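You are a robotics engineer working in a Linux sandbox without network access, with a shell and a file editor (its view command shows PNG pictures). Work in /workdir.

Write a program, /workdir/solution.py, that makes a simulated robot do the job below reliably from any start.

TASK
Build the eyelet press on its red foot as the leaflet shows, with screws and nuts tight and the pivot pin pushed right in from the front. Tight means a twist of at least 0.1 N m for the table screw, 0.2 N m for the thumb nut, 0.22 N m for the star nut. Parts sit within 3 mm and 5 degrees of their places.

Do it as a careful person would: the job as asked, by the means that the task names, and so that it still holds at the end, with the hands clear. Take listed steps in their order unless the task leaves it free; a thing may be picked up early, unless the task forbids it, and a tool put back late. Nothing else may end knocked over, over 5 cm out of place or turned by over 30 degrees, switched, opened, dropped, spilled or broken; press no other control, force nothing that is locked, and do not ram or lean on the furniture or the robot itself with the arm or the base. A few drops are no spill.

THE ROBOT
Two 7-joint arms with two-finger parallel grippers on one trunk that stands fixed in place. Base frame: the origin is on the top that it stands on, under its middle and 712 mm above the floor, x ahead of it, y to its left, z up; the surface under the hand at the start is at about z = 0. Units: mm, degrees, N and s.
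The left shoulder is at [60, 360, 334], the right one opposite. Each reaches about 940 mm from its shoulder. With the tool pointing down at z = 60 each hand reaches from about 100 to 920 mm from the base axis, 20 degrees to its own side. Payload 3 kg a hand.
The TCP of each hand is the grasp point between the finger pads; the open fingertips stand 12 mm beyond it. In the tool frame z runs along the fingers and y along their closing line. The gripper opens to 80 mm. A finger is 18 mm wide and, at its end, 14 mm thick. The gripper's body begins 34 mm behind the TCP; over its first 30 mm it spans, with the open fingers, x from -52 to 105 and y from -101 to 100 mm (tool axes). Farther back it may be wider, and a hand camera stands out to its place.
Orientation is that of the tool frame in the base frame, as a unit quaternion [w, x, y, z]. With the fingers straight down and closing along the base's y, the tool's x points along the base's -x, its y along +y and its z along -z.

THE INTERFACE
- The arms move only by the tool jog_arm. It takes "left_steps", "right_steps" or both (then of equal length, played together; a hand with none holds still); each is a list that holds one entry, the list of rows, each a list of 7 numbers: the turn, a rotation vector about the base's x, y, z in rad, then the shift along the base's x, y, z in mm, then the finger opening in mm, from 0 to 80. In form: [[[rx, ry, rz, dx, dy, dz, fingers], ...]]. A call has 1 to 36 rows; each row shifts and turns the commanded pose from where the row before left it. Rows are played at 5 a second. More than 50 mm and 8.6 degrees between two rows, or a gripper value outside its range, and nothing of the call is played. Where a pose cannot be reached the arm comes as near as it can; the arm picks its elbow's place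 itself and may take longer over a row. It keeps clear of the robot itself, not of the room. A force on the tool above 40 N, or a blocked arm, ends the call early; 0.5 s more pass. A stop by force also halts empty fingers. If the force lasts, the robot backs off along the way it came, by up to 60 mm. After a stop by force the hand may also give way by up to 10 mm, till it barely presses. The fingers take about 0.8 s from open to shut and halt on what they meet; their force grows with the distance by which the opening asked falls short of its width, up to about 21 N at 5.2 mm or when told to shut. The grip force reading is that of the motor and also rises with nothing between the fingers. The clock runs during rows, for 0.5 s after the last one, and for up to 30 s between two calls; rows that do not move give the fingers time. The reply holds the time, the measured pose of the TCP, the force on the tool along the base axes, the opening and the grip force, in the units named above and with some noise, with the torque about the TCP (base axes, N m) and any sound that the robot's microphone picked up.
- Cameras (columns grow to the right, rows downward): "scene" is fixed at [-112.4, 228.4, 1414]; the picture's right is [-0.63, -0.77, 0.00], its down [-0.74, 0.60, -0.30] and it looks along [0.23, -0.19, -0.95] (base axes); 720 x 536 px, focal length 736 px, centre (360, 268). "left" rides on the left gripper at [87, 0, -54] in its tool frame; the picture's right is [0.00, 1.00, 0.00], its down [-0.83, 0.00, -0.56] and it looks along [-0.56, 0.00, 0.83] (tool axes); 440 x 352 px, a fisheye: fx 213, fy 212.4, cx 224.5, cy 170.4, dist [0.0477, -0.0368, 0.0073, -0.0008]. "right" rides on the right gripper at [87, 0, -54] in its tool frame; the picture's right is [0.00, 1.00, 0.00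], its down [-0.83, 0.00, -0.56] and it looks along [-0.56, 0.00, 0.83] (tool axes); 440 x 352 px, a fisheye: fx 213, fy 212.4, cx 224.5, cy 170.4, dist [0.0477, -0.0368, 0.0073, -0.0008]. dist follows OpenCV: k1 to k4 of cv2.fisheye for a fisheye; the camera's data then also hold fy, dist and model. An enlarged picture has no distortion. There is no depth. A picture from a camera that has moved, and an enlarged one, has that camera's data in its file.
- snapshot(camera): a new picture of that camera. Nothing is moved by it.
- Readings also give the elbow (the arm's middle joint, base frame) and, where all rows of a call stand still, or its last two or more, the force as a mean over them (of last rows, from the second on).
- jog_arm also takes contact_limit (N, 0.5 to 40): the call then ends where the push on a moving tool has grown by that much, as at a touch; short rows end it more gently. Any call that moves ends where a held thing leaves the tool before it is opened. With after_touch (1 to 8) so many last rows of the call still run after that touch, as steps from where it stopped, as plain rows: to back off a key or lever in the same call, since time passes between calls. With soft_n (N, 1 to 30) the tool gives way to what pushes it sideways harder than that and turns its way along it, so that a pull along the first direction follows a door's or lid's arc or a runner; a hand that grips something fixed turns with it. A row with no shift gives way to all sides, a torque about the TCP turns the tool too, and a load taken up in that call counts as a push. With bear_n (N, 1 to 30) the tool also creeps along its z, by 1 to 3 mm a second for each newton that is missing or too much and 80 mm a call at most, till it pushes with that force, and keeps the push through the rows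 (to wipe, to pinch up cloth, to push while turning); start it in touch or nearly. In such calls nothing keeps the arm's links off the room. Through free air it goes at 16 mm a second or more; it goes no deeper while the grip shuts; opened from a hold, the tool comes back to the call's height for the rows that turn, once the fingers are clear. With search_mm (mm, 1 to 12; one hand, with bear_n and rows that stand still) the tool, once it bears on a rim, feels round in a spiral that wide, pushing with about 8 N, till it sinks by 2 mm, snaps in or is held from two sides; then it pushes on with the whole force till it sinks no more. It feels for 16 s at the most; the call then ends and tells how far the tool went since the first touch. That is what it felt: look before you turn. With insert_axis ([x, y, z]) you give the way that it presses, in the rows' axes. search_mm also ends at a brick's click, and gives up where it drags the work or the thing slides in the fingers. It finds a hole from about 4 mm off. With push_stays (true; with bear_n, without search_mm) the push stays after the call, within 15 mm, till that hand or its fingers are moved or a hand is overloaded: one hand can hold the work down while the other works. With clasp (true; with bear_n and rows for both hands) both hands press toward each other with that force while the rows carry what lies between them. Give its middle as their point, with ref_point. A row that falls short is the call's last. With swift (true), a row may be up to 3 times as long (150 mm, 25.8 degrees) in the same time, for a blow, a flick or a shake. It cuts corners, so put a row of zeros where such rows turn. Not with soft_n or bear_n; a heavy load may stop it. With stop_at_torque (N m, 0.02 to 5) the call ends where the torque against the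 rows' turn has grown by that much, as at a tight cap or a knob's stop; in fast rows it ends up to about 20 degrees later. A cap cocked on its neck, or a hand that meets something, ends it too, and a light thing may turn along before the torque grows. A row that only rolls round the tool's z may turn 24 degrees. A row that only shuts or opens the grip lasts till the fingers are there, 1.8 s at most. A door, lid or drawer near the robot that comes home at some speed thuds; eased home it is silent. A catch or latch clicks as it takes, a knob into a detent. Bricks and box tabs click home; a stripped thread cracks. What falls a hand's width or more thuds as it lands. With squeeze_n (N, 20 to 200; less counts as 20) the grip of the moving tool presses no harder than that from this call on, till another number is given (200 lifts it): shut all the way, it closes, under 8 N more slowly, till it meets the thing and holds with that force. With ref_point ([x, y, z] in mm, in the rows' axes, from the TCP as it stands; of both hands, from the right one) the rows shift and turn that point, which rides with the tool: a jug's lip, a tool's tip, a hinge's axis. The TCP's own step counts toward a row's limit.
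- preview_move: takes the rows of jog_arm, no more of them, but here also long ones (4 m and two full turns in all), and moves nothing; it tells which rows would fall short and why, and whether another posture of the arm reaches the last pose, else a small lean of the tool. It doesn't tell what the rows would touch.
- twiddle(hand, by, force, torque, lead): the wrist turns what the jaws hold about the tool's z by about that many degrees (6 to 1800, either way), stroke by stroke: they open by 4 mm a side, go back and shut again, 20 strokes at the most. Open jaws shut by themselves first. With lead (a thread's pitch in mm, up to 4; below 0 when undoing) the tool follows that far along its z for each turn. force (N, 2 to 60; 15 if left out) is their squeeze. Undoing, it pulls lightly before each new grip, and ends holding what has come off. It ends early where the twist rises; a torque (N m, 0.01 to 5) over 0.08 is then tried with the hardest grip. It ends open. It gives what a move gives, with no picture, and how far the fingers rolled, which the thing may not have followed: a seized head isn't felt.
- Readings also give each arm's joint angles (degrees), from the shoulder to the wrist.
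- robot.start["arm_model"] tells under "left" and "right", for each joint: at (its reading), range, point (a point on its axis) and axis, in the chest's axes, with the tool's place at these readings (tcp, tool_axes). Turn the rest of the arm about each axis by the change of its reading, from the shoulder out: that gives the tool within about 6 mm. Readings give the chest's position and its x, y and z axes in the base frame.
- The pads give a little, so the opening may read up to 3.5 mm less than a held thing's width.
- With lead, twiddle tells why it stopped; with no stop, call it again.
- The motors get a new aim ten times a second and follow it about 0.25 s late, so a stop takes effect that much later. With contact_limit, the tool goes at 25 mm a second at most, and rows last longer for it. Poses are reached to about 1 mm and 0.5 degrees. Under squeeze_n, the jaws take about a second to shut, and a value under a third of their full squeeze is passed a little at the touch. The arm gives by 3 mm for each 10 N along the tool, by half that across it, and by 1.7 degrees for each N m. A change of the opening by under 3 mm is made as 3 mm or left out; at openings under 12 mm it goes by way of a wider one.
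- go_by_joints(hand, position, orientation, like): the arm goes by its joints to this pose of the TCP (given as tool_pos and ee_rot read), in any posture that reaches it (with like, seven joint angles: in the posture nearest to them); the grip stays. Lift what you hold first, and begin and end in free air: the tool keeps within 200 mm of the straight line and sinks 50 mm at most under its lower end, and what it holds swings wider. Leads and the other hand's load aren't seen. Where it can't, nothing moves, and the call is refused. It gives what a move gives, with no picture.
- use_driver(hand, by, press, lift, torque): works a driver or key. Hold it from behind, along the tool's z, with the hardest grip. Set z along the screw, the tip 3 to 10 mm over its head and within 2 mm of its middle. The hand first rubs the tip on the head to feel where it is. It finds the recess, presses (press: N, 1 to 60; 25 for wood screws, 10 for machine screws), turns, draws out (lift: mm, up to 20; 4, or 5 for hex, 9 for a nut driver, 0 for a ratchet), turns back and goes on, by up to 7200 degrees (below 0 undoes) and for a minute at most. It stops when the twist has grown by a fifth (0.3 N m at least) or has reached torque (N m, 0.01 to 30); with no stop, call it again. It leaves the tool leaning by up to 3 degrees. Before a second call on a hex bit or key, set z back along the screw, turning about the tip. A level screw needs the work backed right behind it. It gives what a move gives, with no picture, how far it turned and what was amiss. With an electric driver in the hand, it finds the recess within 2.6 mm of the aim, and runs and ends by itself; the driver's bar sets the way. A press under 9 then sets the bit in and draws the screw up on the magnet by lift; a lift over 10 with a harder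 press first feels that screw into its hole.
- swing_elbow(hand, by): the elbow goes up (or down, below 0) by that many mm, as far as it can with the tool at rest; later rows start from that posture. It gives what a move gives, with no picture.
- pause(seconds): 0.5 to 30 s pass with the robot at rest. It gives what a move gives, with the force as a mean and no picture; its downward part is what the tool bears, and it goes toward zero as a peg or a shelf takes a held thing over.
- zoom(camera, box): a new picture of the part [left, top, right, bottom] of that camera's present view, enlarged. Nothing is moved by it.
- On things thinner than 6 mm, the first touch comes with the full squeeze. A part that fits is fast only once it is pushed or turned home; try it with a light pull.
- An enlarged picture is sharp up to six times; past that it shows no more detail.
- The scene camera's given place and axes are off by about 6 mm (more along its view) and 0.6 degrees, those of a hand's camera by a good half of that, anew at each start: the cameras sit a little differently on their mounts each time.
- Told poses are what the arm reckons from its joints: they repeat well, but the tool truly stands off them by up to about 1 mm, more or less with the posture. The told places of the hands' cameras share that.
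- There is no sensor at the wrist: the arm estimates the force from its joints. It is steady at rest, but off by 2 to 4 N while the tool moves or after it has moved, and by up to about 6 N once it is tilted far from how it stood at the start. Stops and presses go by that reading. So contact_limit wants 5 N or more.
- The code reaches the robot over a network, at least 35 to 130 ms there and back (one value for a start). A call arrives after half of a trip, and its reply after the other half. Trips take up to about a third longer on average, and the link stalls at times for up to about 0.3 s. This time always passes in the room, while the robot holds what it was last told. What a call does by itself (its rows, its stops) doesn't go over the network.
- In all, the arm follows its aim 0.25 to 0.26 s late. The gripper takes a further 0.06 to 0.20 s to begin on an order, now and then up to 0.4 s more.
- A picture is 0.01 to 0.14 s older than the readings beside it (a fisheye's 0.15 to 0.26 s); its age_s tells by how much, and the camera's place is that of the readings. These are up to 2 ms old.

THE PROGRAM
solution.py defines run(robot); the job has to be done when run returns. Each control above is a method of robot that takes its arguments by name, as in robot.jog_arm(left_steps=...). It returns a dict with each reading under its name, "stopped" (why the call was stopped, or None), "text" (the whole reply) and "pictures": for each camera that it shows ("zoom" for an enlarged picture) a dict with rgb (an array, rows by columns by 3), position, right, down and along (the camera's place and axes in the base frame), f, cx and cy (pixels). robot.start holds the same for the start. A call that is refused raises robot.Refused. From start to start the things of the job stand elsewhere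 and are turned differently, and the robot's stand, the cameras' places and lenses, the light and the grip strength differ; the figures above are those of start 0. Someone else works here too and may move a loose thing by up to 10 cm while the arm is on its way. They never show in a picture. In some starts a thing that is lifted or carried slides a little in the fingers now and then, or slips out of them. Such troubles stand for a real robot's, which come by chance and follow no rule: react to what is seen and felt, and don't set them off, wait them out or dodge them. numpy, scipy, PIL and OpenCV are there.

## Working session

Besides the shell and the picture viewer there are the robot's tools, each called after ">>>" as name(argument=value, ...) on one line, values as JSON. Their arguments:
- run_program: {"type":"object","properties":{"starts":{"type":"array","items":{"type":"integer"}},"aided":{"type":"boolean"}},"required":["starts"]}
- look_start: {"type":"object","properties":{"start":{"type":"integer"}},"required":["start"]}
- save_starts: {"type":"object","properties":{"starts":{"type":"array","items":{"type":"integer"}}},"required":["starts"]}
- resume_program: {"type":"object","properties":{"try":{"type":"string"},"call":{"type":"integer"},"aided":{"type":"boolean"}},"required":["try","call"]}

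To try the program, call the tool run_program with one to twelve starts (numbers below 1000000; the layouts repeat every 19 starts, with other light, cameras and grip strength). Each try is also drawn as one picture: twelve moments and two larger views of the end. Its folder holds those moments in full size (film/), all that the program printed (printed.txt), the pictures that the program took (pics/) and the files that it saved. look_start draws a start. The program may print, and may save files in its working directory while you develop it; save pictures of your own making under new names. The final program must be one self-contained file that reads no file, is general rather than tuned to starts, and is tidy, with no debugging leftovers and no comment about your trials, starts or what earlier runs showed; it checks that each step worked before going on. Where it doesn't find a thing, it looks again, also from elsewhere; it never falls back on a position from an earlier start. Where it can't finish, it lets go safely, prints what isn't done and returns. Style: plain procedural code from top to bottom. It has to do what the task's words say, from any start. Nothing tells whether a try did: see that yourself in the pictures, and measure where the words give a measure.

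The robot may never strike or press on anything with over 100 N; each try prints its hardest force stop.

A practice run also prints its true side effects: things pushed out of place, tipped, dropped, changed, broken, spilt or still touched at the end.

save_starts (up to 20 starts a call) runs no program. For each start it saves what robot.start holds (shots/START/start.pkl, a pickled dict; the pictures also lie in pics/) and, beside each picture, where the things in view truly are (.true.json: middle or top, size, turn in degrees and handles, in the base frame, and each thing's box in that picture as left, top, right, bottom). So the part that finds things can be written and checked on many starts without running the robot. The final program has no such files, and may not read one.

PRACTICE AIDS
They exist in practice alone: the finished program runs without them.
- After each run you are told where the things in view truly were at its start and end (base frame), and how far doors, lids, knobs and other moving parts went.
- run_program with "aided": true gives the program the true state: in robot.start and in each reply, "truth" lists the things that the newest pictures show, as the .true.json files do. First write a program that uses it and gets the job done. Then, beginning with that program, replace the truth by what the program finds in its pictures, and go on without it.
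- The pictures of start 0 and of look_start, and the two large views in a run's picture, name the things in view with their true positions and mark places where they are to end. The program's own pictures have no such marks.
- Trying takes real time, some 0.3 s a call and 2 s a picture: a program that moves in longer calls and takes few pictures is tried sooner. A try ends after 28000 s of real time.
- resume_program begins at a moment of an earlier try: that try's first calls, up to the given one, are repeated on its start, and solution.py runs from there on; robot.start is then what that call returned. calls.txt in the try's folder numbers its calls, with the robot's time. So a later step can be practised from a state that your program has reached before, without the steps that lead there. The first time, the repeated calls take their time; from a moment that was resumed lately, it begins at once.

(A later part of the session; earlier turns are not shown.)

```bash
cd /workdir && cat dev/body.py dev/io.py dev/plan.py dev/find.py
```

```text
def hand_boxes(opening):
    """The left half of a hand as boxes (low and high corners) in the tool frame: three of a finger, then the rest."""
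    y = opening / 2
    return np.array([[[-10, y, -8], [10, y + 14, 12]], [[-10.5, y, -18], [10.5, y + 21, -8]],
                     [[-10.5, y, -34], [10.5, y + 27, -18]], [[-21, -102, -100], [21, 102, -33.3]],
                     [[-52, -17, -80], [-20, 17, -44]], [[20, -7, -100], [64, 7, -76]], [[64, -7, -95], [78, 7, -69]],
                     [[75, -15, -85], [107, 15, -47]], [[-44, -44, -160], [44, 44, -100]]])


def hand_balls(opening):
    y = opening / 2
    return np.array([*[[0, side * (y + 8), 2, 15] for side in (1, -1)], *[[0, side * (y + 13), -20, 20] for side in (1, -1)],
                     *[[0, place, height, 29] for place in (-82, -50, -17, 17, 50, 82) for height in (-53, -82)],
                     [-36, 0, -62, 28], [50, 0, -86, 20], [91, 0, -66, 28], [0, 0, -125, 52]])


def carry_balls(poses, balls):
    placed = np.tile(np.asarray(balls, float), (len(poses), 1, 1))
    placed[..., :3] = placed[..., :3] @ poses[:, :3, :3].transpose(0, 2, 1) + poses[:, None, :3, 3]
    return placed


def arm_balls(hand, joints):
    """Tool poses, and balls (x, y, z, radius) that cover the links from the shoulder to the wrist."""
    poses, s = forward(hand, joints)
    shoulder, z = SHOULDER[hand] + 0 * s['top'], poses[:, :3, 2]
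    balls = [(shoulder + way * s['axis2'], 82) for way in (-68, 0, 68)]
    balls += [(shoulder + way * s['upper'], 64) for way in (70, 140, 210, 270)]
    balls += [(s['elbow'] + way * s['axis4'], 64) for way in (-52, 0, 52)]
    balls += [(s['root'] + way * s['fore'] + aside * s['axis6'], radius) for way, aside, radius in
              ((60, 0, 64), (125, 5, 62), (190, 35, 56), (255, 66, 46), (320, 76, 46), (384, 76, 56), (384, 0, 58))]
    balls += [(s['knuckle'] + way * z, 54) for way in (-35, 10, 55)]
    return poses, np.stack([np.c_[centre, np.full(len(z), radius)] for centre, radius in balls], 1)


COLUMNS = np.array([[60 + x, side * 360, z, radius] for side in (1, -1) for x, z, radius in
                    ((0, 30, 80), (-70, 45, 94), (0, 110, 68), (0, 180, 66), (0, 250, 68))])
STAND = np.array([*[[19 - .222 * z, 0, z, 28] for z in range(130, 800, 30)], *[[-130, y, 860, 90] for y in (-50, 50)],
                  [0, 0, 8, 46], [0, 0, 55, 36], *[[x, 0, 100, 36] for x in (-100, -65, -30, 5)], *COLUMNS])
# The robot keeps its hands some way off the arms' columns and the mast's clamp.
BERTHS = np.r_[COLUMNS + [0, 0, 0, 22], [[40, 0, 100, 26]]]


def robot_balls(hand, joints, carried, margin=0):
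    poses, links = arm_balls(hand, joints)
    return np.r_[links[0] + [0, 0, 0, margin], carry_balls(poses, carried)[0]]
FLIP = np.diag([-1., 1, -1, 1])
STILL = [0.] * 6


def ask(control, **arguments):
    reply = getattr(state['robot'], control)(**arguments)
    state['reading'].update(reply)
    return reply


def read(hand, what):
    return np.array(state['reading'][f'{hand}_{what}'], float)


def tool(hand):
    pose = np.eye(4)
    pose[:3, :3] = Rotation.from_quat(np.roll(read(hand, 'ee_rot'), -1)).as_matrix()
    pose[:3, 3] = read(hand, 'tool_pos')
    return pose


def raised(pose, height):
    return frame((0, 0, height)) @ pose


def difference(pose, target):
    """The turn (rad) and shift from one pose to another, as in a row."""
    return np.r_[Rotation.from_matrix(target[:3, :3] @ pose[:3, :3].T).as_rotvec(), target[:3, 3] - pose[:3, 3]]


def jog(hand, rows, **options):
    """Plays rows; those without an opening keep the last one. Gives the reason of a stop, if any."""
    full = []
    for row in rows:
        state['opening'][hand] = row[6] if len(row) > 6 else state['opening'][hand]
        full.append([float(value) for value in (*row[:6], state['opening'][hand])])
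    for first in range(0, len(full), 36):
        stopped = ask('jog_arm', **{hand + '_steps': [full[first:first + 36]]}, **options)['stopped']
        if stopped:
            return stopped
    return None


def glide(hand, target, step=25., rest=0, **options):
    """Moves the tool along a straight line."""
    change = difference(tool(hand), target)
    count = int(np.ceil(max(np.linalg.norm(change[3:]) / step, np.linalg.norm(change[:3]) / .12, 1)))
    return jog(hand, [change / count] * count + [STILL] * rest, **options)


def line_up(hand, target, within=.25):
    """Corrects the tool's pose in free air till it is at the target."""
    for _ in range(6):
        miss = difference(tool(hand), target)
        if np.linalg.norm(miss[3:] * [1, 1, .5]) < within and np.linalg.norm(miss[:3]) < .004:
            return
        if glide(hand, target, 4, rest=2, contact_limit=8):
            raise Trouble('the hand met something while lining up')


def set_fingers(hand, opening):
    if opening != state['opening'][hand]:
        jog(hand, [[*STILL, opening]] * 3)
BACK_WALL, SIDE_WALL_FROM_FAN, LEAST_SIDE_ROOM = 695., 440., 590.
ARM_MARGIN = 25.


def model_of(name):
    return MODELS[name.rstrip('12')]


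def without(things, *names):
    return {name: pose for name, pose in things.items() if name not in names}


def points_of(things):
    return np.concatenate([np.zeros((0, 3))] + [carry(pose, model_of(name)['skin']) for name, pose in things.items()])


def thinned(points, gap):
    return points[np.unique(np.round(points / gap) @ [1, 1e3, 1e6], return_index=True)[1]]


def surroundings(things, others, floor=0.):
    """What an arm keeps clear of: things, walls, a level below it, the stand and the given balls of the other arm."""
    side = state['things']['fan'][1, 3] + SIDE_WALL_FROM_FAN if 'fan' in state['things'] else LEAST_SIDE_ROOM
    points = points_of(things)
    return dict(points=points, tree=cKDTree(np.r_[thinned(points, 6), [[0, 0, -1e3]]], leafsize=32), side=side,
                floor=floor, others=np.r_[STAND, BERTHS, others])


def other_arm(hand):
    return robot_balls(OTHER[hand], read(OTHER[hand], 'joint angles'), carried_balls(OTHER[hand]), ARM_MARGIN)


def ball_gaps(these, those):
    """Least gap between each row's balls and the others."""
    squares = (dot(these[..., :3], these[..., :3])[..., None] + dot(those[..., :3], those[..., :3])[..., None, :]
               - 2 * these[..., :3] @ np.swapaxes(those[..., :3], -1, -2))
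    return (np.sqrt(np.maximum(squares, 0)) - these[..., 3:] - those[..., None, :, 3]).min((-1, -2))


def room_gaps(balls, around):
    x, y, z, radius = np.moveaxis(balls, -1, 0)
    nearest = around['tree'].query(balls[..., :3], distance_upper_bound=105)[0]
    return (np.min([nearest, BACK_WALL - x, around['side'] - y, z - around['floor']], axis=0) - radius).min(-1)


def clearance(hand, joints, around, carried=None):
    """The free space round the arm in each posture; the hand and its load count if their balls are given."""
    poses, links = arm_balls(hand, joints)
    grip = carry_balls(poses, hand_balls(60) if carried is None else carried)
    outer = np.concatenate([links[:, 7:], grip], 1)
    counted = links[:, 7:] if carried is None else outer
    return np.min([room_gaps(counted, around), ball_gaps(counted, around['others']),
                   ball_gaps(outer[:, 9:], links[:, :6]), np.full(len(poses), 40)], axis=0)


def load_balls(name, hold):
    points = thinned(carry(hold, model_of(name)['skin']), 12)
    return np.c_[points, np.full(len(points), 8)]


def carried_balls(hand):
    balls = hand_balls(float(read(hand, 'width')))
    return np.r_[balls, load_balls(*state['held'][hand])] if hand in state['held'] else balls


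def hand_gap(pose, opening, balls):
    """The free space between the hand and the balls or the top; what lies under the fingertips doesn't count."""
    boxes = hand_boxes(opening)
    heights = pose[2, 3] + (boxes * [pose[2, 0], -abs(pose[2, 1]), pose[2, 2]]).min(1).sum(1)
    local = (balls[:, :3] - pose[:3, 3]) @ pose[:3, :3]
    near = (np.abs(local - [25, 0, -70]) - balls[:, 3:] < [100, 120, 105]).all(1)
    near &= balls[:, 2] + balls[:, 3] > min(heights[0] - .5, heights[1:].min() - 6)
    local, radii = local[near], balls[near, 3]
    local[:, 1] = np.abs(local[:, 1])
    gap = min(15., heights[3:].min()) if heights.min() > .5 else 0.
    for low, high in boxes if len(local) else ():
        outside = np.maximum(np.maximum(low - local, local - high), 0)
        gap = min(gap, (np.sqrt(dot(outside, outside)) - radii).min())
    return gap


def awkwardness(hand, joints):
    level = np.abs(forward(hand, joints)[1]['axis4'][:, 2])
    return 12 * level ** 2 + (joints[:, 2] / 60) ** 2 + (np.maximum(0, 22 - joint_room(joints)) / 6) ** 2


def posture_for(hand, poses, around, carried=None, near=None):
    """The cost and the joint angles (at the first pose) of the best posture that follows the poses freely."""
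    chain = inverse(hand, poses[0])
    if not len(chain):
        return np.inf, None
    cost = awkwardness(hand, chain) + (0 if near is None else np.abs(chain - near).max(1) / 60)
    keep = np.argsort(cost)[:24:2]
    first = chain = chain[keep]
    cost, gap = cost[keep], clearance(hand, first, around, carried)
    worst = np.zeros(len(first))
    for pose in poses[1:]:
        options = inverse(hand, pose)
        if not len(options):
            return np.inf, None
        jumps = np.linalg.norm(chain[:, None] - options, axis=2)
        chain = options[jumps.argmin(1)]
        worst = np.maximum(worst, awkwardness(hand, chain) + np.maximum(0, jumps.min(1) - 50) / 5)
        gap = np.minimum(gap, clearance(hand, chain, around))
    cost = np.where(gap > 2, cost + worst + ((40 - gap) / 12) ** 2 + 4 * np.maximum(0, 12 - gap), np.inf)
    return cost.min(), first[cost.argmin()]


def route(hand, goal, around):
    """Postures from the present one to the goal with free straight ways between them."""
    start, carried, chance = read(hand, 'joint angles'), carried_balls(hand), state['chance']
    ends = clearance(hand, np.array([start, goal]), around, carried)
    nodes = np.array([start, goal])
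    for spread in (0, 10, 20, 35, 50):
        extra = start + chance.uniform(-.1, 1.1, (8 * spread, 1)).clip(0, 1) * (goal - start)
        extra = extra + spread * (chance.normal(size=extra.shape) * [1, .6, .6, .8, .6, .8, 1] - [0, .5, 0, .3, 0, 0, 0])
        extra = extra[joint_room(extra) > 6]
        if len(extra):
            nodes = np.r_[nodes[:2], extra[clearance(hand, extra, around, carried) > 32]]
        lengths = np.linalg.norm((nodes[:, None] - nodes) * [1, 1, 1, 1, .5, .5, .3], axis=2) + 15
        free = set()
        for _ in range(120):
            before = dijkstra(lengths, indices=1, return_predecessors=True)[1]
            if before[0] < 0:
                break
            order = [0]
            while order[-1] != 1:
                order.append(before[order[-1]])
            for a, b in zip(order, order[1:]):
                if (a, b) not in free:
                    way = between(nodes[a], nodes[b], 4)
                    need = np.min([np.full(len(way), 22), *[gap - 3 + .3 * np.linalg.norm(way - end, axis=1)
                                                           for gap, end in zip(ends, (start, goal))]], axis=0)
                    if (clearance(hand, way, around, carried) < need).any():
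                        lengths[a, b] = lengths[b, a] = 0
                        break
                    free.add((a, b))
            else:
                return nodes[order[1:]]
    raise Blocked(f'no free way for the {hand} arm')


def go_by_joints(hand, start, end, halvings=2):
    """One straight stretch between postures. If it is refused, its halves are tried, and at last rows along it."""
    poses = forward(hand, between(start, end, 2))[0]
    try:
        stopped = ask('go_by_joints', hand=hand, position=poses[-1][:3, 3].tolist(), like=end.tolist(),
                      orientation=np.roll(Rotation.from_matrix(poses[-1][:3, :3]).as_quat(), 1).tolist())['stopped']
    except state['robot'].Refused:
        log('   refused', hand, start, end, 'other', read(OTHER[hand], 'joint angles'), pp(poses[-1]))
        sunk = forward(hand, start)[1]['elbow'][0, 2] - read(hand, 'elbow')[2]
        if sunk > 20:
            ask('swing_elbow', hand=hand, by=float(sunk))
        if halvings:
            go_by_joints(hand, start, (start + end) / 2, halvings - 1)
            return go_by_joints(hand, (start + end) / 2, end, halvings - 1)
        stopped = any(glide(hand, pose, 5, contact_limit=15) for pose in poses[::-4][::-1])
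    if stopped or not alike(tool(hand), poses[-1], 15, 6):
        raise Blocked(f'the {hand} arm was stopped on its way')


def travel(hand, goal, floor=100.):
    """Takes the arm through free air to a posture."""
    state['plans'].pop(hand, None)
    for stop in route(hand, goal, surroundings(state['things'], other_arm(hand), floor)):
        start = read(hand, 'joint angles')
        if np.abs(stop - start).max() > 1:
            postures = np.linspace(start, stop, 1 + int(np.ceil((np.abs(stop - start) / [45, 45, 50, 50, 70, 70, 150]).max())))
            for a, b in zip(postures, postures[1:]):
                go_by_joints(hand, a, b)


def rests(hand):
    """Postures in which an arm waits, high and folded."""
    around = surroundings(state['things'], np.zeros((0, 4)))
    options = np.array([[-turn, -30, 0, 115, 0, 95, 0] for turn in (45, 80, 0, -30)], float)
    return options[clearance(hand, options, around, hand_balls(80)) > 30]
CORNERS = unit(np.array([[x, y, z] for x in (-1, 0, 1) for y in (-1, 0, 1) for z in (-1, 0, 1) if 0 < x * x + y * y + z * z < 3.]))


def robot_solids(camera):
    """The planes and bounding balls of the robot's parts, as things that hide."""
    balls, planes = [STAND], []
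    for hand in HANDS:
        fingers = hand_balls(float(read(hand, 'width')))
        balls.append(robot_balls(hand, read(hand, 'joint angles'), fingers)[:17 if hand == camera else None])
    balls = np.concatenate(balls)
    planes = np.dstack([np.tile(CORNERS, (len(balls), 1, 1)), -balls[:, :3] @ CORNERS.T - balls[:, 3:]])
    if camera in HANDS:
        boxes = hand_boxes(float(read(camera, 'width')))
        for low, high in np.r_[boxes[:4], boxes[:3] * [1, -1, 1]]:
            middle, half = (low + high) / 2, np.abs(high - low) / 2 + .7
            planes = np.r_[planes, [np.c_[CORNERS, -CORNERS @ middle - np.abs(CORNERS) @ half] @ inv(tool(camera))]]
            balls = np.r_[balls, [[*carry(tool(camera), middle), np.linalg.norm(half)]]]
    return planes, balls


def look(camera, point, radius):
    """An enlarged picture of a point's surroundings, or None if the camera doesn't have it in view."""
    lens = state['lens'][camera]
    local = carry(inv((tool(camera) if camera in HANDS else np.eye(4)) @ lens['place'] @ state['mount'][camera]), point)
    off = np.arctan2(np.hypot(*local[:2]), local[2])
    if off > 1.2:
        return None
    if lens.get('model') == 'fisheye':
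        bent, distance = off * (1 + np.dot(lens['dist'], off ** np.arange(2, 9, 2))), np.linalg.norm(local)
    else:
        bent, distance = np.tan(off), local[2]
    pixel = lens['f'] * bent * unit(local[:2]) + [lens['cx'], lens['cy']]
    size, half = np.array(lens['rgb'].shape[1::-1]), lens['f'] * min(.8, radius / distance)
    if (pixel < 8 - .5 * half).any() or (pixel > size - 8 + .5 * half).any():
        return None
    box = np.r_[np.maximum(pixel - half, 0), np.minimum(pixel + half, size)]
    try:
        view = make_view(camera, ask('zoom', camera=camera, box=box.tolist())['pictures']['zoom'])
    except state['robot'].Refused:
        return None
    return dict(view, aim=np.array(point, float), robot=robot_solids(camera))


def all_things():
    return {**state['things'], **{name: tool(hand) @ hold for hand, (name, hold) in state['held'].items()}}


def screened(view, name, pose, things):
    """The view, with the solids that may hide this thing in it."""
    planes, balls = ([part] for part in view['robot'])
    for other, place in things.items():
        if other != name:
            planes.append(model_of(other)['planes'] @ inv(place))
            balls.append(carry_balls(place[None], model_of(other)['balls'])[0])
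    planes, balls, eye = np.concatenate(planes), np.concatenate(balls), eye_of(view)
    own = ball_round(carry(pose, model_of(name)['skin']))
    sight, offsets = own[:3] - eye[:3, 3], balls[:, :3] - eye[:3, 3]
    share = np.clip(offsets @ sight / (sight @ sight), 0, 1)
    near = np.linalg.norm(offsets - share[:, None] * sight, axis=1) < balls[:, 3] + share * own[3]
    near &= (balls[:, 2] < 700) | (np.linalg.norm(offsets, axis=1) > balls[:, 3] + 70)
    return dict(view, blockers=planes[near] @ eye)


def settle(name, pose, views, spread, reaches=None, slack=0., things=None, about=None):
    """Fits a thing's pose to the views; gives it with its score and how much of the thing was in sight.

    The spread is (sideways, height, tilt, yaw), or six numbers in the frame about; slack is that of each camera place.
    """
    views = [screened(view, name, pose, all_things() if things is None else things) for view in views]
    middle = frame(ball_round(carry(pose, model_of(name)['skin']))[:3]) if about is None else about
    spread = np.array(spread)[[0, 0, 1, 2, 2, 3]] if about is None else spread
    stops = np.unique([np.round(view['told'][:3, 3]) for view in views], axis=0, return_inverse=True)[1].ravel()
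    cameras = [inv(eye_of(view)) for view in views]

    def places(x):
        moved = middle @ nudge(x[:6]) @ inv(middle) @ pose
        return moved, [nudge([*x[6 + 3 * stop:9 + 3 * stop], 0, 0, 0]) @ moved for stop in stops]
    x = fit(model_of(name), views, lambda x: [camera @ place for camera, place in zip(cameras, places(x)[1])],
            np.r_[spread, np.full(3 * stops.max() + 3, slack + .01)], reaches)
    moved, seen = places(x)
    colour_share = 0 if about is not None else .3 if things is None else 1
    score, share = np.array([evidence(name, place, view, colour_share) for place, view in zip(seen, views)]).T
    weight = np.where(share > .2, share ** 2, 0)
    return moved, score @ weight / (weight.sum() + .05), weight.sum()


def best_views(pose, views, name):
    """From each camera place, the picture that has the thing nearest its middle."""
    middle, chosen = ball_round(carry(pose, model_of(name)['skin']))[:3], {}
    for view in sorted(views, key=lambda view: -np.linalg.norm(view['aim'] - middle)):
        pixel = project(view, carry(inv(eye_of(view)), middle))
        if (pixel > 0).all() and (pixel < view['size']).all():
            chosen[tuple(np.round(view['told'][:3, 3]))] = view
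    return list(chosen.values())


def overlap(name, pose, things):
    """Whether the thing would lie inside one of the others."""
    for other, place in things.items():
        for a, b, relative in ((name, other, inv(place) @ pose), (other, name, inv(pose) @ place)):
            planes = model_of(b)['planes']
            inside = ((planes[..., :3] @ carry(relative, model_of(a)['patch']).T + planes[..., 3:]).max(1) < 1).any(0)
            if other not in (name, 'tray') and inside.mean() > .4:
                return True
    return False


def find(names, views, half, poses=UPRIGHT, step=2., slack=1.5):
    """Searches the views for the named things and notes those that it finds. Gives the names of the others."""
    wanted = [(name, *resting) for name in names for resting in poses.get(name.rstrip('12'), [])]
    guesses = sorted([(*guess, view) for view in views for guess in suggest(view, half, wanted, step)], key=lambda g: -g[0])
    known = without(all_things(), *names)
    rated = []
    for name in names:
        spread, checked, tried = (2 * step, 4, 2 if name in ('lever', 'driver') else .01, 4), [], []
        for _, _, pose, view in [guess for guess in guesses if guess[1] == name][:40]:
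            if pose[0, 3] < BACK_WALL and not overlap(name, pose, known):
                pose, score, sight = settle(name, pose, [view], (step, .1, .01, 3), (5, 3), 0, known)
                checked.append((score * min(1, 2 * sight), pose))
        for _, pose in sorted(checked, key=lambda entry: -entry[0]):
            seen = best_views(pose, views, name)
            if seen and len(tried) < 4 and not any(alike(pose, other, 12, 20) for other in tried):
                tried.append(pose)
                pose, score, sight = settle(name, pose, seen, spread, (10, 6, 4, 2), slack, known)
                rated.append((score * (.9 + .1 * min(sight, 2)), name, pose))
    missing = list(names)
    for score, name, pose in sorted(rated, key=lambda entry: -entry[0]):
        if name in missing and score > SURE.get(name, .4) and not overlap(name, pose, known):
            state['things'][name] = known[name] = pose
            missing.remove(name)
    state['rated'] = rated
    return missing


def alike(pose, other, distance, angle):
    change = difference(pose, other)
    return np.linalg.norm(change[3:]) < distance and np.degrees(np.linalg.norm(change[:3])) < angle
```

```bash
cd /workdir && cat dev/survey.py dev/grasp.py
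```

```text
LOOSE = ['tray', 'driver', 'table', 'anvil', 'guide', 'thumb', 'tube', 'arm', 'spring', 'collar', 'star', 'lever']
# These lie on their sides, at a height and a slope that have to be seen.
LYING = ('lever', 'driver')
TRAY_PLACES = dict(screw1=frame((-73.2, 52, 8)), screw2=frame((-30, 52, 8)), ram=frame((72.1, 52, 8)), pin=frame((69.75, -56, 20)))
CELLS = [np.array([x, y, 0.]) for x in (110, 330, 550) for y in range(-770, 700, 220)]
HIGH = 425.


def begin(robot):
    state.update(robot=robot, reading=dict(robot.start), lens={}, mount={}, whites={}, things={}, placed=[], homes={},
                 origins={}, held={}, width={}, opening=dict(left=80., right=80.), plans={}, tried=None, failed=[],
                 chance=np.random.default_rng(0))
    for camera in (*HANDS, 'scene'):
        picture = ask('snapshot', camera=camera)['pictures'][camera]
        place = inv(tool(camera) if camera in HANDS else np.eye(4)) @ camera_pose(picture)
        state['lens'][camera], state['mount'][camera], state['whites'][camera] = dict(picture, place=place), np.eye(4), []
    for hand in HANDS:
        glide(hand, raised(tool(hand), 520 - tool(hand)[2, 3]))


def visit(hand, pose, floor=100.):
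    """Takes the tool to a pose in free air, if it can get there."""
    around = surroundings(state['things'], other_arm(hand), floor)
    joints = posture_for(hand, [pose], around, carried_balls(hand), read(hand, 'joint angles'))[1]
    if joints is None or clearance(hand, joints[None], around, carried_balls(hand))[0] < 15:
        return False
    travel(hand, joints, floor)
    jog(hand, [STILL] * 2)
    return True


def park(hand, floor=100.):
    options = rests(hand)
    if np.abs(options - read(hand, 'joint angles')).max(1).min() > 12:
        travel(hand, options[0], floor)


def overview(camera):
    """Pictures of the top from where the camera is: close ones for the parts and wide ones for the tall things."""
    eye = ((tool(camera) if camera in HANDS else np.eye(4)) @ state['lens'][camera]['place'])[:3, 3]
    close = [look(camera, cell, 185) for cell in CELLS if np.linalg.norm((cell - eye)[:2]) < .8 * eye[2]]
    wide = [look(camera, (480, y, 130), 400) for y in (-150, 300)]
    return [view for view in close if view], [view for view in wide if view]


def survey(turn=0):
    """Pictures of the whole top from high above; each turn takes them from other places."""
    floor = 100. if 'fan' in state['things'] and 'leaflet' in state['things'] else HIGH
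    taken = []
    for hand in HANDS:
        park(hand, floor)
    taken.append(overview('scene'))
    for hand, places in (('left', (290, 20)), ('right', (-190, -480))):
        for y in places:
            x, tilt = ((340, 20), (250, 12), (430, 28))[turn % 3]
            if visit(hand, frame((x, y + (0, -90, 90)[turn % 3], 520), 0, tilt) @ FLIP, floor):
                taken.append(overview(hand))
        park(hand, floor)
    return sum((close for close, _ in taken), []), sum((wide for _, wide in taken), [])


def calibrate(camera, views, loose):
    """Fits the camera's mount, and within the given looseness the foot's place, to pictures of the foot."""
    foot, mount, sightings = state['things']['foot'], state['mount'][camera], []
    for view in views:
        middle = dict(view, aim=carry(foot, (50, 0, 0)))
        guesses = suggest(middle, 36, [('foot', LEVEL, yaw_of(foot) + np.array([-2, 0, 2]))], 1.5)
        if guesses:
            pose, score, _ = settle('foot', max(guesses, key=lambda guess: guess[0])[2], [view], (4, 6, .6, 3), (12, 8, 5, 3))
            if score > .3:
                sightings.append((screened(view, 'foot', pose, all_things()), inv(eye_of(view)) @ pose))
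    if len(sightings) < .6 * len(views) or not sightings:
        return False
    views = [view for view, _ in sightings]
    spread = np.r_[6, 6, 8, .6, .6, .6, loose, loose, loose / 3]

    def placed(x):
        return [inv(view['told'] @ mount @ nudge(x[:6])) @ foot @ nudge([x[6], x[7], 0, 0, 0, x[8]]) for view in views]

    def misses(x):
        marks = [[0, -40, 20], [0, 40, 20], [117, 0, 20], [117, 0, 100]]
        return np.r_[np.ravel([carry(a, marks) - carry(b, marks) for a, (_, b) in zip(placed(x), sightings)]), x / spread]
    x = least_squares(misses, np.zeros(9), loss='soft_l1').x
    x += fit(MODELS['foot'], views, lambda more: placed(x + more), spread / 2, (8, 5, 4, 3, 2, 2))
    state['mount'][camera], state['things']['foot'] = mount @ nudge(x[:6]), foot @ nudge([x[6], x[7], 0, 0, 0, x[8]])
    return True


def calibrate_hand(hand):
    park(OTHER[hand])
    views, foot = [], state['things']['foot']
    for turn, height in ((0, 170), (90, 250), (180, 170), (270, 250)):
        for more, higher in ((0, 0), (30, 0), (-30, 0), (0, 90), (45, 90), (-45, 90)):
            if visit(hand, foot @ frame((40, -10, height + higher), turn + more) @ FLIP):
                views += [look(hand, carry(foot, (x, 0, 20)), 75) for x in (0, 100)]
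                break
    views = [view for view in views if view]
    if len(views) < 4 or not calibrate(hand, views, 8):
        raise Trouble(f'the {hand} camera could not be set by the foot')


def find_loose(views):
    """Finds the things whose places aren't known; for those that the views don't show, it looks from elsewhere."""
    things = state['things']
    names = [name for name in LOOSE if name not in things]
    missing = find(names, views, 120)
    for turn in (1, 2):
        if missing:
            missing = find(missing, survey(turn)[0], 120)
    if missing:
        raise Trouble('not found: ' + ', '.join(missing))
    for name in names:
        if name not in LYING:
            on_tray = name != 'tray' and (np.abs(carry(inv(things['tray']), things[name][:3, 3])[:2]) < [99, 74]).all()
            things[name][2, 3] = 8 * on_tray
    things.update({name: things['tray'] @ place for name, place in TRAY_PLACES.items()
                   if name not in things or name not in state['origins']})


def refresh():
    """Looks over the whole top again, and searches for the things that are not where they were noted."""
    views, things = survey()[0], state['things']
    for name in LOOSE:
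        if name in things and name not in state['placed']:
            _, score, sight = settle(name, things[name], best_views(things[name], views, name), (1, .1, .01, 1), slack=1.5)
            if sight > .5 and score < .3:
                del things[name]
    find_loose(views)


def take_stock():
    """Finds everything on the top and sets the cameras by the foot."""
    close, wide, missing = [], [], ['foot', 'leaflet', 'fan']
    for turn in range(3):
        if missing:
            more_close, more_wide = survey(turn)
            close, wide = close + more_close, wide + more_wide
            missing = (find([name for name in missing if name == 'foot'], more_close, 120, slack=7)
                       + find([name for name in missing if name != 'foot'], wide, 330, step=6, slack=7))
    if missing:
        raise Trouble('not found: ' + ', '.join(missing))
    state['things']['foot'][2, 3] = 0
    for hand in HANDS:
        calibrate_hand(hand)
    if not calibrate('scene', best_views(state['things']['foot'], [view for view in close if view['camera'] == 'scene'], 'foot'), .01):
        close = [view for view in close if view['camera'] != 'scene']
    for name in ('leaflet', 'fan'):
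        state['things'][name] = settle(name, state['things'][name], wide, (10, .1, .01, 3), (8, 5, 3, 2), 1.5)[0]
    find_loose(close)
ANY_WAY, FOUR_WAYS, TWO_WAYS, CROSSWAYS = range(0, 360, 15), (0, 90, 180, 270), (0, 180), (90, 270)
# The turns about z that leave a thing the same.
SAME = dict(table=TWO_WAYS, tube=FOUR_WAYS, star=range(0, 360, 60),
            **dict.fromkeys(('screw', 'anvil', 'thumb', 'spring', 'collar', 'ram'), ANY_WAY))
# Where a thing is gripped: x, height of the fingertips, yaws, width, drawback.
GRIPS = dict(table=[(0, 1.5, (0,), 54, 0), (18, 1.5, TWO_WAYS, 54, 9)], screw=[(0, 15, (0,), 11, 0)],
             anvil=[(0, 21.5, (0,), 20, 0)], thumb=[(0, 6.5, (0,), 25.8, 0)], tube=[(0, 46, (0,), 32, 0)],
             guide=[(0, 1.5, TWO_WAYS, 48, 0), (-8, 1.5, TWO_WAYS, 48, 1), (0, 1.5, CROSSWAYS, 36, 2)],
             arm=[(50, 58, (180,), 25.4, 0), (50, 58, (0,), 25.4, 3), (100, 6, TWO_WAYS, 34, 14), (10, 6, TWO_WAYS, 34, 16)],
             spring=[(0, 10, (0,), 22.6, 0)], collar=[(0, 1.2, (0,), 32, 0)], ram=[(0, 80, (0,), 22, 0)],
             star=[(0, 6, (0,), 34, 0), (0, 6, (30,), 38, 3)], pin=[(-13, -10, (0,), 19, 0)],
             lever=[(-60, -6, (0,), 11.8, 2), (-60, -6, (180,), 11.8, 0), (-36, -6, TWO_WAYS, 11.8, 4),
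                    (-100, -6, TWO_WAYS, 17.6, 12), (-2, 1, TWO_WAYS, 11.8, 12)],
             driver=[(-42, -11, TWO_WAYS, 33, 0), (-17, -11, TWO_WAYS, 27, 3), (-65, -11, TWO_WAYS, 34, 6)])
TILTS = {0: 0, 15: 4, -15: 5, 30: 8, -30: 10, 45: 14, -45: 18, 8: 20, -8: 20}
# Flat things can be slid along the top: x, height and radius of the patch that the fingertips press on.
PATCHES = dict(table=(0, 8, 18), guide=(5, 10, 7), thumb=(0, 16, 8), collar=(0, 8, 11), star=(0, 16, 12))
PLAY = 12.
UP = np.array([0, 0, 1.])


def kind(name):
    return name.rstrip('12')


def grips_of(name):
    """Rows of drawback, the tool's pose in the thing's frame, and width; the best first."""
    rows = []
    for x, tips, yaws, width, drawback in GRIPS[kind(name)]:
        for tilt, cost in TILTS.items():
            height = tips + 12 * np.cos(np.radians(tilt)) + 10 * abs(np.sin(np.radians(tilt)))
            poses = [frame((x, 0, height), yaw, tilt) @ FLIP for yaw in (TWO_WAYS if name == 'pin' else yaws)]
            rows += [(drawback + cost, frame(yaw=90 * (name == 'pin')) @ pose, width) for pose in poses]
    return sorted(rows, key=lambda row: row[0])


def equals(name, pose):
    """Rows of a cost and a pose in which the thing is as good as in this one."""
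    return [(0, pose @ frame(yaw=yaw)) for yaw in SAME.get(kind(name), (0,))]


def takeable(name, pose, width):
    """Like equals, with the poses into which the closing fingers would rock the lever."""
    rolls = (6, -6, 12, -12) if name == 'lever' and width < 15 else ()
    return equals(name, pose) + [(abs(roll), pose @ frame(roll=roll)) for roll in rolls]


def scenes_for(hand, things):
    """For each posture in which the other arm may wait: a cost, that posture, and the surroundings; the best first."""
    around, waits = surroundings(things, np.zeros((0, 4))), rests(OTHER[hand])
    there = np.abs(waits - read(OTHER[hand], 'joint angles')).max(1) < 10
    costs = np.where(there, 0, 8 if hand in state['held'] else 2 * (there.any() | (np.arange(len(waits)) > 0)))
    arms = [robot_balls(OTHER[hand], wait, hand_balls(80), ARM_MARGIN) for wait in waits]
    return [(costs[index], waits[index], dict(around, others=np.r_[around['others'], arms[index]])) for index in np.argsort(costs)]


def tightness(poses, opening, solids, spare):
    """The cost of how near the hand comes to things, and to the columns, in these poses."""
    gap = spare + min(hand_gap(pose, opening, solids) for pose in poses)
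    if gap < 2:
        return np.inf
    near = [pose for pose in poses if ball_gaps(np.r_[pose[:3, 3], 0][None], BERTHS) < 170]
    return (max(0, 11 - gap) / 3) ** 2 + 1.5 * (15 - min([15] + [hand_gap(raised(pose, 100), opening, BERTHS + [0, 0, 100, 0]) for pose in near]))


def ways_out(bend):
    """Rows of a cost, a sidestep and a direction in which the hand may leave from just above a grip; the best first."""
    slants = [-bend[:3, 2], *[unit(np.r_[side, height]) for height in (1.5, .4) for side in disc(2, sides=8)]]
    return [(0, LEVEL, UP), *[(3, LEVEL, slant) for slant in slants], *[(10, frame((*side, 0)), UP) for side in disc(100, sides=8)]]


def way_out(bend, sidestep, direction, opening, load, solids, around):
    """The cost of a way out, and the pose at its end, from which the arm can travel."""
    poses = np.array([frame(direction * way) @ sidestep @ bend for way in range(0, 300, 20)])
    balls = carry_balls(poses, np.r_[hand_balls(opening), load])
    free = np.minimum(room_gaps(balls, dict(around, floor=100.)), ball_gaps(balls, around['others']) - 20)
    last = np.minimum(free, 24).argmax()
    if free[last] < 16 or last > 0 and room_gaps(balls[int(sidestep is LEVEL):last + 1, -len(load):], around).min() < -3:
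        return np.inf, None
    return tightness([(bend + poses[0]) / 2, *poses[:last + 1]], opening, solids, 0) + last / 10, poses[last]


def reach(hand, name, places, grip, width, scenes, moves=(LEVEL,), rise=25., limit=np.inf, spare=0.):
    """The cheapest way to have the gripped thing at one of the places, moved from it by each of the moves."""
    around, best, options, opening = scenes[0][2], dict(cost=limit), [], width + PLAY
    solids = np.r_[np.c_[around['points'], np.zeros(len(around['points']))], STAND]
    solids = solids[np.linalg.norm((solids[:, :3] - places[0][1][:3, 3])[:, :2], axis=1) < 420]
    load = load_balls(name, inv(grip))
    for cost, place in places:
        poses = [place @ move @ grip for move in moves]
        if poses[0][2, 2] < -.55 and len(inverse(hand, poses[0])):
            way = [*poses, *[raised(poses[0], height) for height in np.arange(rise, 5, -15)]]
            cost += tightness([raised(pose, spare / 2) for pose in way], opening, solids, spare)
            cost += 10 * sum(alike(poses[0], pose, 15, angle) for side, pose in state['failed'] if side == hand for angle in (25, 181))
            options.append((cost, place, poses))
    for cost, place, poses in sorted(options, key=lambda option: option[0]):
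        for more, wait, around in scenes:
            if cost + more + .5 > best['cost']:
                break
            least, bend = posture_for(hand, poses, around)[0], raised(poses[0], rise)
            for detour, sidestep, direction in ways_out(bend):
                if cost + more + least + detour > best['cost']:
                    break
                squeeze, top = way_out(bend, sidestep, direction, opening, load, solids, around)
                total, corner = cost + more + detour + squeeze, sidestep @ bend
                if total + least < best['cost']:
                    effort, joints = posture_for(hand, [*np.linspace(top, corner, 3), *poses], around)
                    if total + effort < best['cost']:
                        best = dict(cost=total + effort, hand=hand, place=place, grip=grip, width=width, bend=bend, top=top,
                                    corners=[] if sidestep is LEVEL else [corner], joints=joints, wait=wait)
    return best if 'hand' in best else None


def lift_for(name, things):
    """How far a thing has to go straight up before it is free of what it stands in."""
    if name in SEATS and SEATS[name][0] in state['placed'] + ['foot']:
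        offset = (things[name] - seat_of(name))[:3, 3]
        if np.linalg.norm(offset[:2]) < 10:
            return max(25, SEATS[name][2] + 6 - offset[2])
    return dict(ram=40, tube=18).get(name, 25)


def plan_move(name, things, goals, moves=(LEVEL,), rise=25., suits=None, limit=90.):
    """The cheapest way to take the thing so that it can be set down at one of the goals, or None."""
    others = without(things, name)
    scenes, best = {hand: scenes_for(hand, others) for hand in HANDS}, None
    own = np.c_[model_of(name)['skin'] + [0, 0, 100], np.zeros(len(model_of(name)['skin']))]
    for drawback, grip, width in grips_of(name):
        if suits and not suits(grip) or hand_gap(raised(grip, 100), width + PLAY, own) < 1.5:
            continue
        for hand in HANDS:
            taking = drawback + 2 < limit and reach(hand, name, takeable(name, things[name], width), grip, width, scenes[hand],
                                                    rise=lift_for(name, things), limit=limit - drawback)
            setting = taking and (reach(hand, name, goals, grip, width, scenes[hand], moves, rise, limit - drawback - taking['cost'])
                                  if goals else dict(cost=0, place=None))
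            if setting:
                limit = drawback + taking['cost'] + setting['cost']
                best = dict(taking, total=limit, goal=setting['place'])
    return best


def roominess(outlines, things):
    """For outlines on the top, from 70 down: how much room there is round each, and how well both hands reach it."""
    def away(points):
        return cKDTree(np.asarray(points)[:, :2]).query(outlines)[0].min(1)
    points = thinned(points_of(things), 8)
    ranges = np.array([away([SHOULDER[hand]]) for hand in HANDS])
    wants = [(away(points[points[:, 2] > 70]) - 110) * .5, (away(points_of({'foot': things['foot']})) - 80) * .5,
             (away([[0, 0]]) - 160) * .4, (ranges.min(0) - 280) * .4, (600 - ranges.max(0)) * .1]
    return np.minimum(away(points), 70) + np.minimum(wants, 0).sum(0)


def plan_slide(name, things, limit):
    """The cheapest way to draw a flat thing to where there is more room, with the shut fingertips on it; or None."""
    others = without(things, name)
    (x, height, radius), best, obstacles = PATCHES[name], None, cKDTree(points_of(others))
    outline = thinned(carry(things[name], model_of(name)['skin']), 5)
    scenes, starts = {hand: scenes_for(hand, others) for hand in HANDS}, [things[name] @ frame((x, 0, 0), yaw) for yaw in ANY_WAY]
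    for length in (100, 55) if things[name][2, 3] < 4 else ():
        ways = np.linspace(0, length, 5)
        now, *then = roominess([(outline + shift)[:, :2] for shift in [0, *[length * start[:3, 0] for start in starts]]], others)
        places = [((70 - room) / 6, start) for room, start in zip(then, starts)
                  if room > now - 30 and obstacles.query([outline + way * start[:3, 0] for way in ways[1:]])[0].min() > 6]
        for hand, tilt in product(HANDS, (40, 55, 20)) if places else ():
            press = frame((radius, 0, height), tilt=tilt) @ FLIP @ frame((9, 0, -12))
            plan = reach(hand, name, places, press, -PLAY, scenes[hand], [frame((way, 0, 0)) for way in ways], limit=limit)
            if plan:
                best, limit = dict(plan, length=length), plan['cost']
    return best


def free_places(name, things):
    """Rows of a cost and a pose on the top with room round it."""
    others, resting, rows = without(things, name), UPRIGHT[name][0][0], []
    outline = thinned(carry(resting, model_of(name)['skin']) * [1, 1, 0], 15)
    spots = np.array([[x, y] for x in range(140, 520, 20) for y in range(-420, 421, 20)], float)
    for yaw in range(0, 360, 45):
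        room = roominess(spots[:, None] + carry(frame(yaw=yaw), outline)[:, :2], others)
        for _ in range(4):
            best = spots[room.argmax()]
            rows.append(((70 - room.max()) / 6, frame((*best, 0), yaw) @ resting))
            room[np.linalg.norm(spots - best, axis=1) < 90] = -np.inf
    return rows
```

```bash
cd /workdir && cat dev/drive.py; cat dev/offl.py tmp/ed.py tmp/sh.py tmp/fits.py
```

```text
REAR, TIP_DOWN = frame((-80, 0, 0), tilt=90), frame((0, 0, 101), tilt=90)
BACKED_OFF = frame((0, 0, -90))


def leaves_rear_free(grip):
    return hand_gap(raised(REAR, 300), 50, carry_balls(raised(grip, 300)[None], hand_balls(40))[0]) > 3


def meeting(grips, side):
    """A pose in the air, pointing to that side, at which both hands can grip the driver; and the postures before it."""
    around, options = surroundings(state['things'], np.zeros((0, 4)), 100.), []
    for x, z, yaw, tilt in product((400, 330, 260), (330, 420), (90, 65, 115), (45, 25, 60)):
        pose = frame((x, 0, z), yaw if side == 'left' else -yaw, tilt)
        ways = {hand: posture_for(hand, [pose @ grip @ BACKED_OFF, pose @ grip], around, hand_balls(80)) for hand, grip in grips.items()}
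        balls = np.concatenate([load_balls('driver', pose), *carry_balls(pose @ np.array(list(grips.values())), hand_balls(60))])
        if min(room_gaps(balls, around), ball_gaps(balls, STAND)) > 35:
            options.append((sum(cost for cost, _ in ways.values()), pose, ways))
    cost, pose, ways = min(options, key=lambda option: option[0], default=(np.inf, None, None))
    if cost == np.inf:
        raise Trouble('no room to pass the driver from hand to hand')
    return pose, {hand: joints for hand, (_, joints) in ways.items()}


def hand_over(giver, grip, width):
    """Passes the driver to the other hand, which takes it with the given grip."""
    taker = OTHER[giver]
    own = inv(state['held'][giver][1])
    pose, postures = meeting({giver: own, taker: grip}, giver if grip is REAR else taker)
    set_fingers(taker, width + 18)
    for hand in (giver, taker):
        travel(hand, postures[hand])
    careful(giver, pose @ own, 2)
    see_hold(giver, check_hold(giver, regard(taker, 'driver', pose)), (1.5, .5, 1.5, 1, 2, 1))
    target = tool(giver) @ state['held'][giver][1] @ grip
    careful(taker, target @ frame((0, 0, -40)))
    line_up(taker, target @ frame((0, 0, -40)), .6)
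    if not glide(taker, target, 5, contact_limit=10):
        set_fingers(taker, 0)
    if abs(read(taker, 'width') + 1 - width) > 6:
        set_fingers(taker, width + 18)
        careful(taker, target @ BACKED_OFF)
        raise Trouble('the second hand missed the driver')
    state['held'][taker], state['width'][taker] = ('driver', inv(grip)), float(read(taker, 'width'))
    del state['held'][giver]
    set_fingers(giver, state['width'][giver] + 22)
    careful(giver, tool(giver) @ BACKED_OFF, 2)
    see_hold(taker, check_hold(taker, regard(giver, 'driver', pose)), (1, .5, 1, 1, 1, 1))
    park(giver)


def from_behind(hand):
    return state['held'][hand][1][2, 0] > .9


def get_driver():
    """Gives the hand that holds the driver from behind."""
    hand = holder('driver') or fetch('driver', [], suits=leaves_rear_free)
    if not from_behind(hand):
        mark('held driver')
        state['first grip'] = inv(state['held'][hand][1]), state['width'][hand]
        hand_over(hand, REAR, 33)
        mark('passed driver')
    return holder('driver')


def shaft_end(views):
    """The pixel at which the driver ends, from the edges that stay put in pictures with different backgrounds."""
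    slopes = [sum(dot(slope, slope) for slope in (cv2.Sobel(view['tone'], cv2.CV_32F, *order) for order in ((1, 0), (0, 1))))
              / (4 * view['grain']) ** 2 for view in views]
    lasting = np.sqrt(np.sort(slopes, axis=0)[1])
    for least in (7, 10, 14, 5):
        mask = cv2.morphologyEx(np.uint8(lasting > least), cv2.MORPH_CLOSE, np.ones((1, 25)))
        count, labels, stats, _ = cv2.connectedComponentsWithStats(cv2.morphologyEx(mask, cv2.MORPH_OPEN, np.ones((41, 15))))
        if count > 1:
            rows, columns = np.nonzero(labels == 1 + stats[1:, cv2.CC_STAT_AREA].argmax())
            end = columns[rows < rows.min() + 20]
            if 4.5 < len(end) / 20 * 245 / views[0]['f'] < 8.3:
                return np.array([np.median(end) + .5, rows.min() + 2])
    raise Trouble('the tip of the driver is not to be seen')


def see_tip(hand):
    """Sees how the driver, held from behind, leans in the fingers."""
    start, views, length = tool(hand), [], np.linalg.norm(carry(state['held'][hand][1], (101, 0, 0)))
    for shift in disc(30, sides=5):
        glide(hand, start @ frame((*shift, 0)), contact_limit=10)
        views += pictures(hand, carry(tool(hand), (0, 0, 181)), 55)
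    eye = state['lens'][hand]['place'] @ state['mount'][hand]
    ray = unit(eye[:3, :3] @ np.r_[(shaft_end(views) - views[0]['centre']) / views[0]['f'], 1])
    ahead = -ray @ eye[:3, 3]
    tip = eye[:3, 3] + ray * (ahead + np.sqrt(length ** 2 + ahead ** 2 - eye[:3, 3] @ eye[:3, 3]))
    log('TIP', views[-1]['n'], tip)
    state['held'][hand] = 'driver', nudge([0, 0, 0, *np.degrees(np.cross(UP, tip / length))]) @ frame((0, 0, length - 101), tilt=-90)


def touch_with_tip(hand, place, within):
    """Lowers the upright driver onto a place; gives how far above it the tip seems to have stopped."""
    target = seen_shift(hand, 'foot', place[:3, 3]) @ place @ TIP_DOWN @ inv(state['held'][hand][1])
    careful(hand, raised(target, 22))
    careful(hand, raised(target, within))
    line_up(hand, raised(target, within), .4)
    advance(hand, -UP, 2 * within + 2, 6)
    return (tool(hand) - target)[2, 3]


def drive(name):
    """Tightens a screw that has been run down: the bit turns on the head till it drops in and the twist has grown."""
    hand, foot = get_driver(), state['things']['foot']
    head = foot @ frame((SEATS[name][1][0, 3], 0, 32))
    plan = bring(hand, [(0, head @ frame(yaw=yaw) @ TIP_DOWN) for yaw in ANY_WAY], [frame(roll=roll) for roll in range(0, 201, 50)], 40)
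    head = plan['place'] @ inv(TIP_DOWN)
    see_tip(hand)
    longer = touch_with_tip(hand, frame(carry(foot, (0, 16, 28)) - head[:3, 3]) @ head, 10)
    log('longer', longer)
    state['held'][hand] = 'driver', state['held'][hand][1] @ frame((longer, 0, 0))
    careful(hand, raised(tool(hand), 44), limit=20)
    careful(hand, raised(head, 40) @ TIP_DOWN @ inv(state['held'][hand][1]))
    see_tip(hand)
    above = touch_with_tip(hand, head, 3.5)
    twists = [read(hand, 'ft_torque')[2]]
    jog(hand, [STILL] * 5, bear_n=10)
    idle, twists, z = (twists[0] + read(hand, 'ft_torque')[2]) / 2, [0, 0], tool(hand)[2, 3] - above
    while len(twists) < 22 and np.mean(twists[-2:]) < .45:
        jog(hand, [[0, 0, -np.radians(5), 0, 0, 0]] * 2 + [STILL] * 2, bear_n=10)
        twists.append(read(hand, 'ft_torque')[2] - idle)
        log('   turn %.1f %.2f' % (tool(hand)[2, 3] - z, twists[-1]), read(hand, 'width'))
    jog(hand, [[0, 0, np.radians(2.5), 0, 0, 2]] * 6)
    careful(hand, raised(tool(hand), 30), limit=20)
    careful(hand, raised(tool(hand), (plan['top'] - tool(hand))[2, 3]), 2)
    if np.mean(twists[-2:]) < .45:
        raise Trouble(f'{name} did not get tight')


def put_down(hand, goals):
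    """Like set_down; a driver that is held from behind first goes back to the hand that took it."""
    if state['held'][hand][0] == 'driver' and from_behind(hand):
        hand_over(hand, *state['first grip'])
        hand = OTHER[hand]
    set_down(hand, goals)


def put_back(name):
    """Lays the driver where it was taken from, or beside that place."""
    others = cKDTree(points_of(without(state['things'], name)))
    places = [(np.hypot(*shift) / 3, frame((*shift, 0)) @ state['homes'][name]) for shift in [(0, 0), *disc(60, sides=8)]]
    goals = [(cost, place) for cost, place in places if not cost or others.query(points_of({name: place}))[0].min() > 3]
    if name in state['things'] and alike(state['things'][name], state['homes'][name], 30, 15):
        return
    put_down(holder(name) or fetch(name, goals), goals)
# offline: loads all final modules; restore(run, mark) sets state from a dump
import pickle,time,sys,glob,os
for f in 'head geo kin mod parts fit see body io plan find survey grasp handle drive job'.split():
    if os.path.exists(f'/workdir/dev/{f}.py'): exec(compile(open(f'/workdir/dev/{f}.py').read(),f+'.py','exec'))
np.set_printoptions(precision=2,suppress=True,linewidth=170)
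def pp(T): return '(%.1f %.1f %.1f | %.1f %.1f %.1f)' % (*T[:3, 3], *Rotation.from_matrix(T[:3, :3]).as_euler('ZYX', degrees=True))
def dumpof(run): return pickle.load(open(glob.glob(f'/workdir/runs/{run}*/dump.pkl')[-1] if '_' not in str(run) else f'/workdir/runs/{run}/dump.pkl','rb'))
def restore(d,mark=-1):
    m=d['marks'][mark] if isinstance(mark,int) else [x for x in d['marks'] if x[0]==mark][-1]
    state.clear();state.update(pickle.loads(pickle.dumps(m[2])));state.setdefault('reading',{});state.setdefault('whites',dict(left=[],right=[],scene=[]))
def vw(w):
    rgb=cv2.imdecode(w['jpg'],1);t=w['told']
    v=make_view(w['camera'],dict(rgb=rgb,position=t[:3,3],right=t[:3,0],down=t[:3,1],along=t[:3,2],f=w['f'],cx=w['centre'][0],cy=w['centre'][1]))
    return dict(w,tone=v['tone'],rgb=rgb)
def overlay(v,items=(),k=1,things=None):
    im=cv2.resize((255*(v['rgb']/255.)**.7).astype(np.uint8)[:,:,::-1],None,fx=k,fy=k,interpolation=cv2.INTER_CUBIC)
    for n,T in items:
        w=screened(v,n,T,things if things is not None else dict(items));m=model_of(n);to=inv(eye_of(v))@T
        for u in project(v,carry(to,m['points'][in_sight(m,w,to,w['blockers'])])): cv2.circle(im,tuple(int(a) for a in (u*k-.5)*16),10,(0,255,0),-1,cv2.LINE_AA,4)
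    cv2.putText(im,'%s %s'%(v['camera'],v.get('n')),(im.shape[1]//2-40,14),0,.5,(255,0,255),1)
    return im
def sheet(ims,out='tmp/a.png',cols=4,size=440):
    ims=[cv2.resize(i[:,(i.shape[1]-i.shape[0])//2:][:,:i.shape[0]],(size,size),interpolation=cv2.INTER_AREA) for i in ims]
    while len(ims)%cols: ims.append(ims[0]*0)
    cv2.imwrite(out,np.vstack([np.hstack(ims[i:i+cols]) for i in range(0,len(ims),cols)]))
def sub(f,a,b,n=1):
    f='/workdir/dev/'+f+'.py'
    s=open(f).read(); assert s.count(a)>=1,(f,a); open(f,'w').write(s.replace(a,b) if n==0 else s.replace(a,b,n))
exec(open('dev/offl.py').read())
r=glob.glob(f'runs/{sys.argv[1]}*')[0][5:];d=dumpof(r);restore(d)
ns=[n for a in sys.argv[2:] for n in (range(int(a.split('-')[0]),int(a.split('-')[1])+1) if '-' in a else [int(a)])]
sheet([overlay(vw(d['views'][n]),[],1) for n in ns],cols=int(os.environ.get('C',6)),size=int(os.environ.get('S',280)))
exec(open('dev/offl.py').read())
r=glob.glob(f'runs/{sys.argv[1]}*')[0][5:];d=dumpof(r);restore(d);ims=[]
for a in sys.argv[2:]:
    n=int(a);v=vw(d['views'][n]);F=[f for f in d['fits'] if n in f[1]]
    last={f[0]:f for f in F}
    ims.append(overlay(v,[(f[0],f[3]) for f in last.values()],2,F[-1][4]) if F else overlay(v,[],2))
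sheet(ims,cols=min(3,len(ims)),size=int(os.environ.get('S',520)))
```

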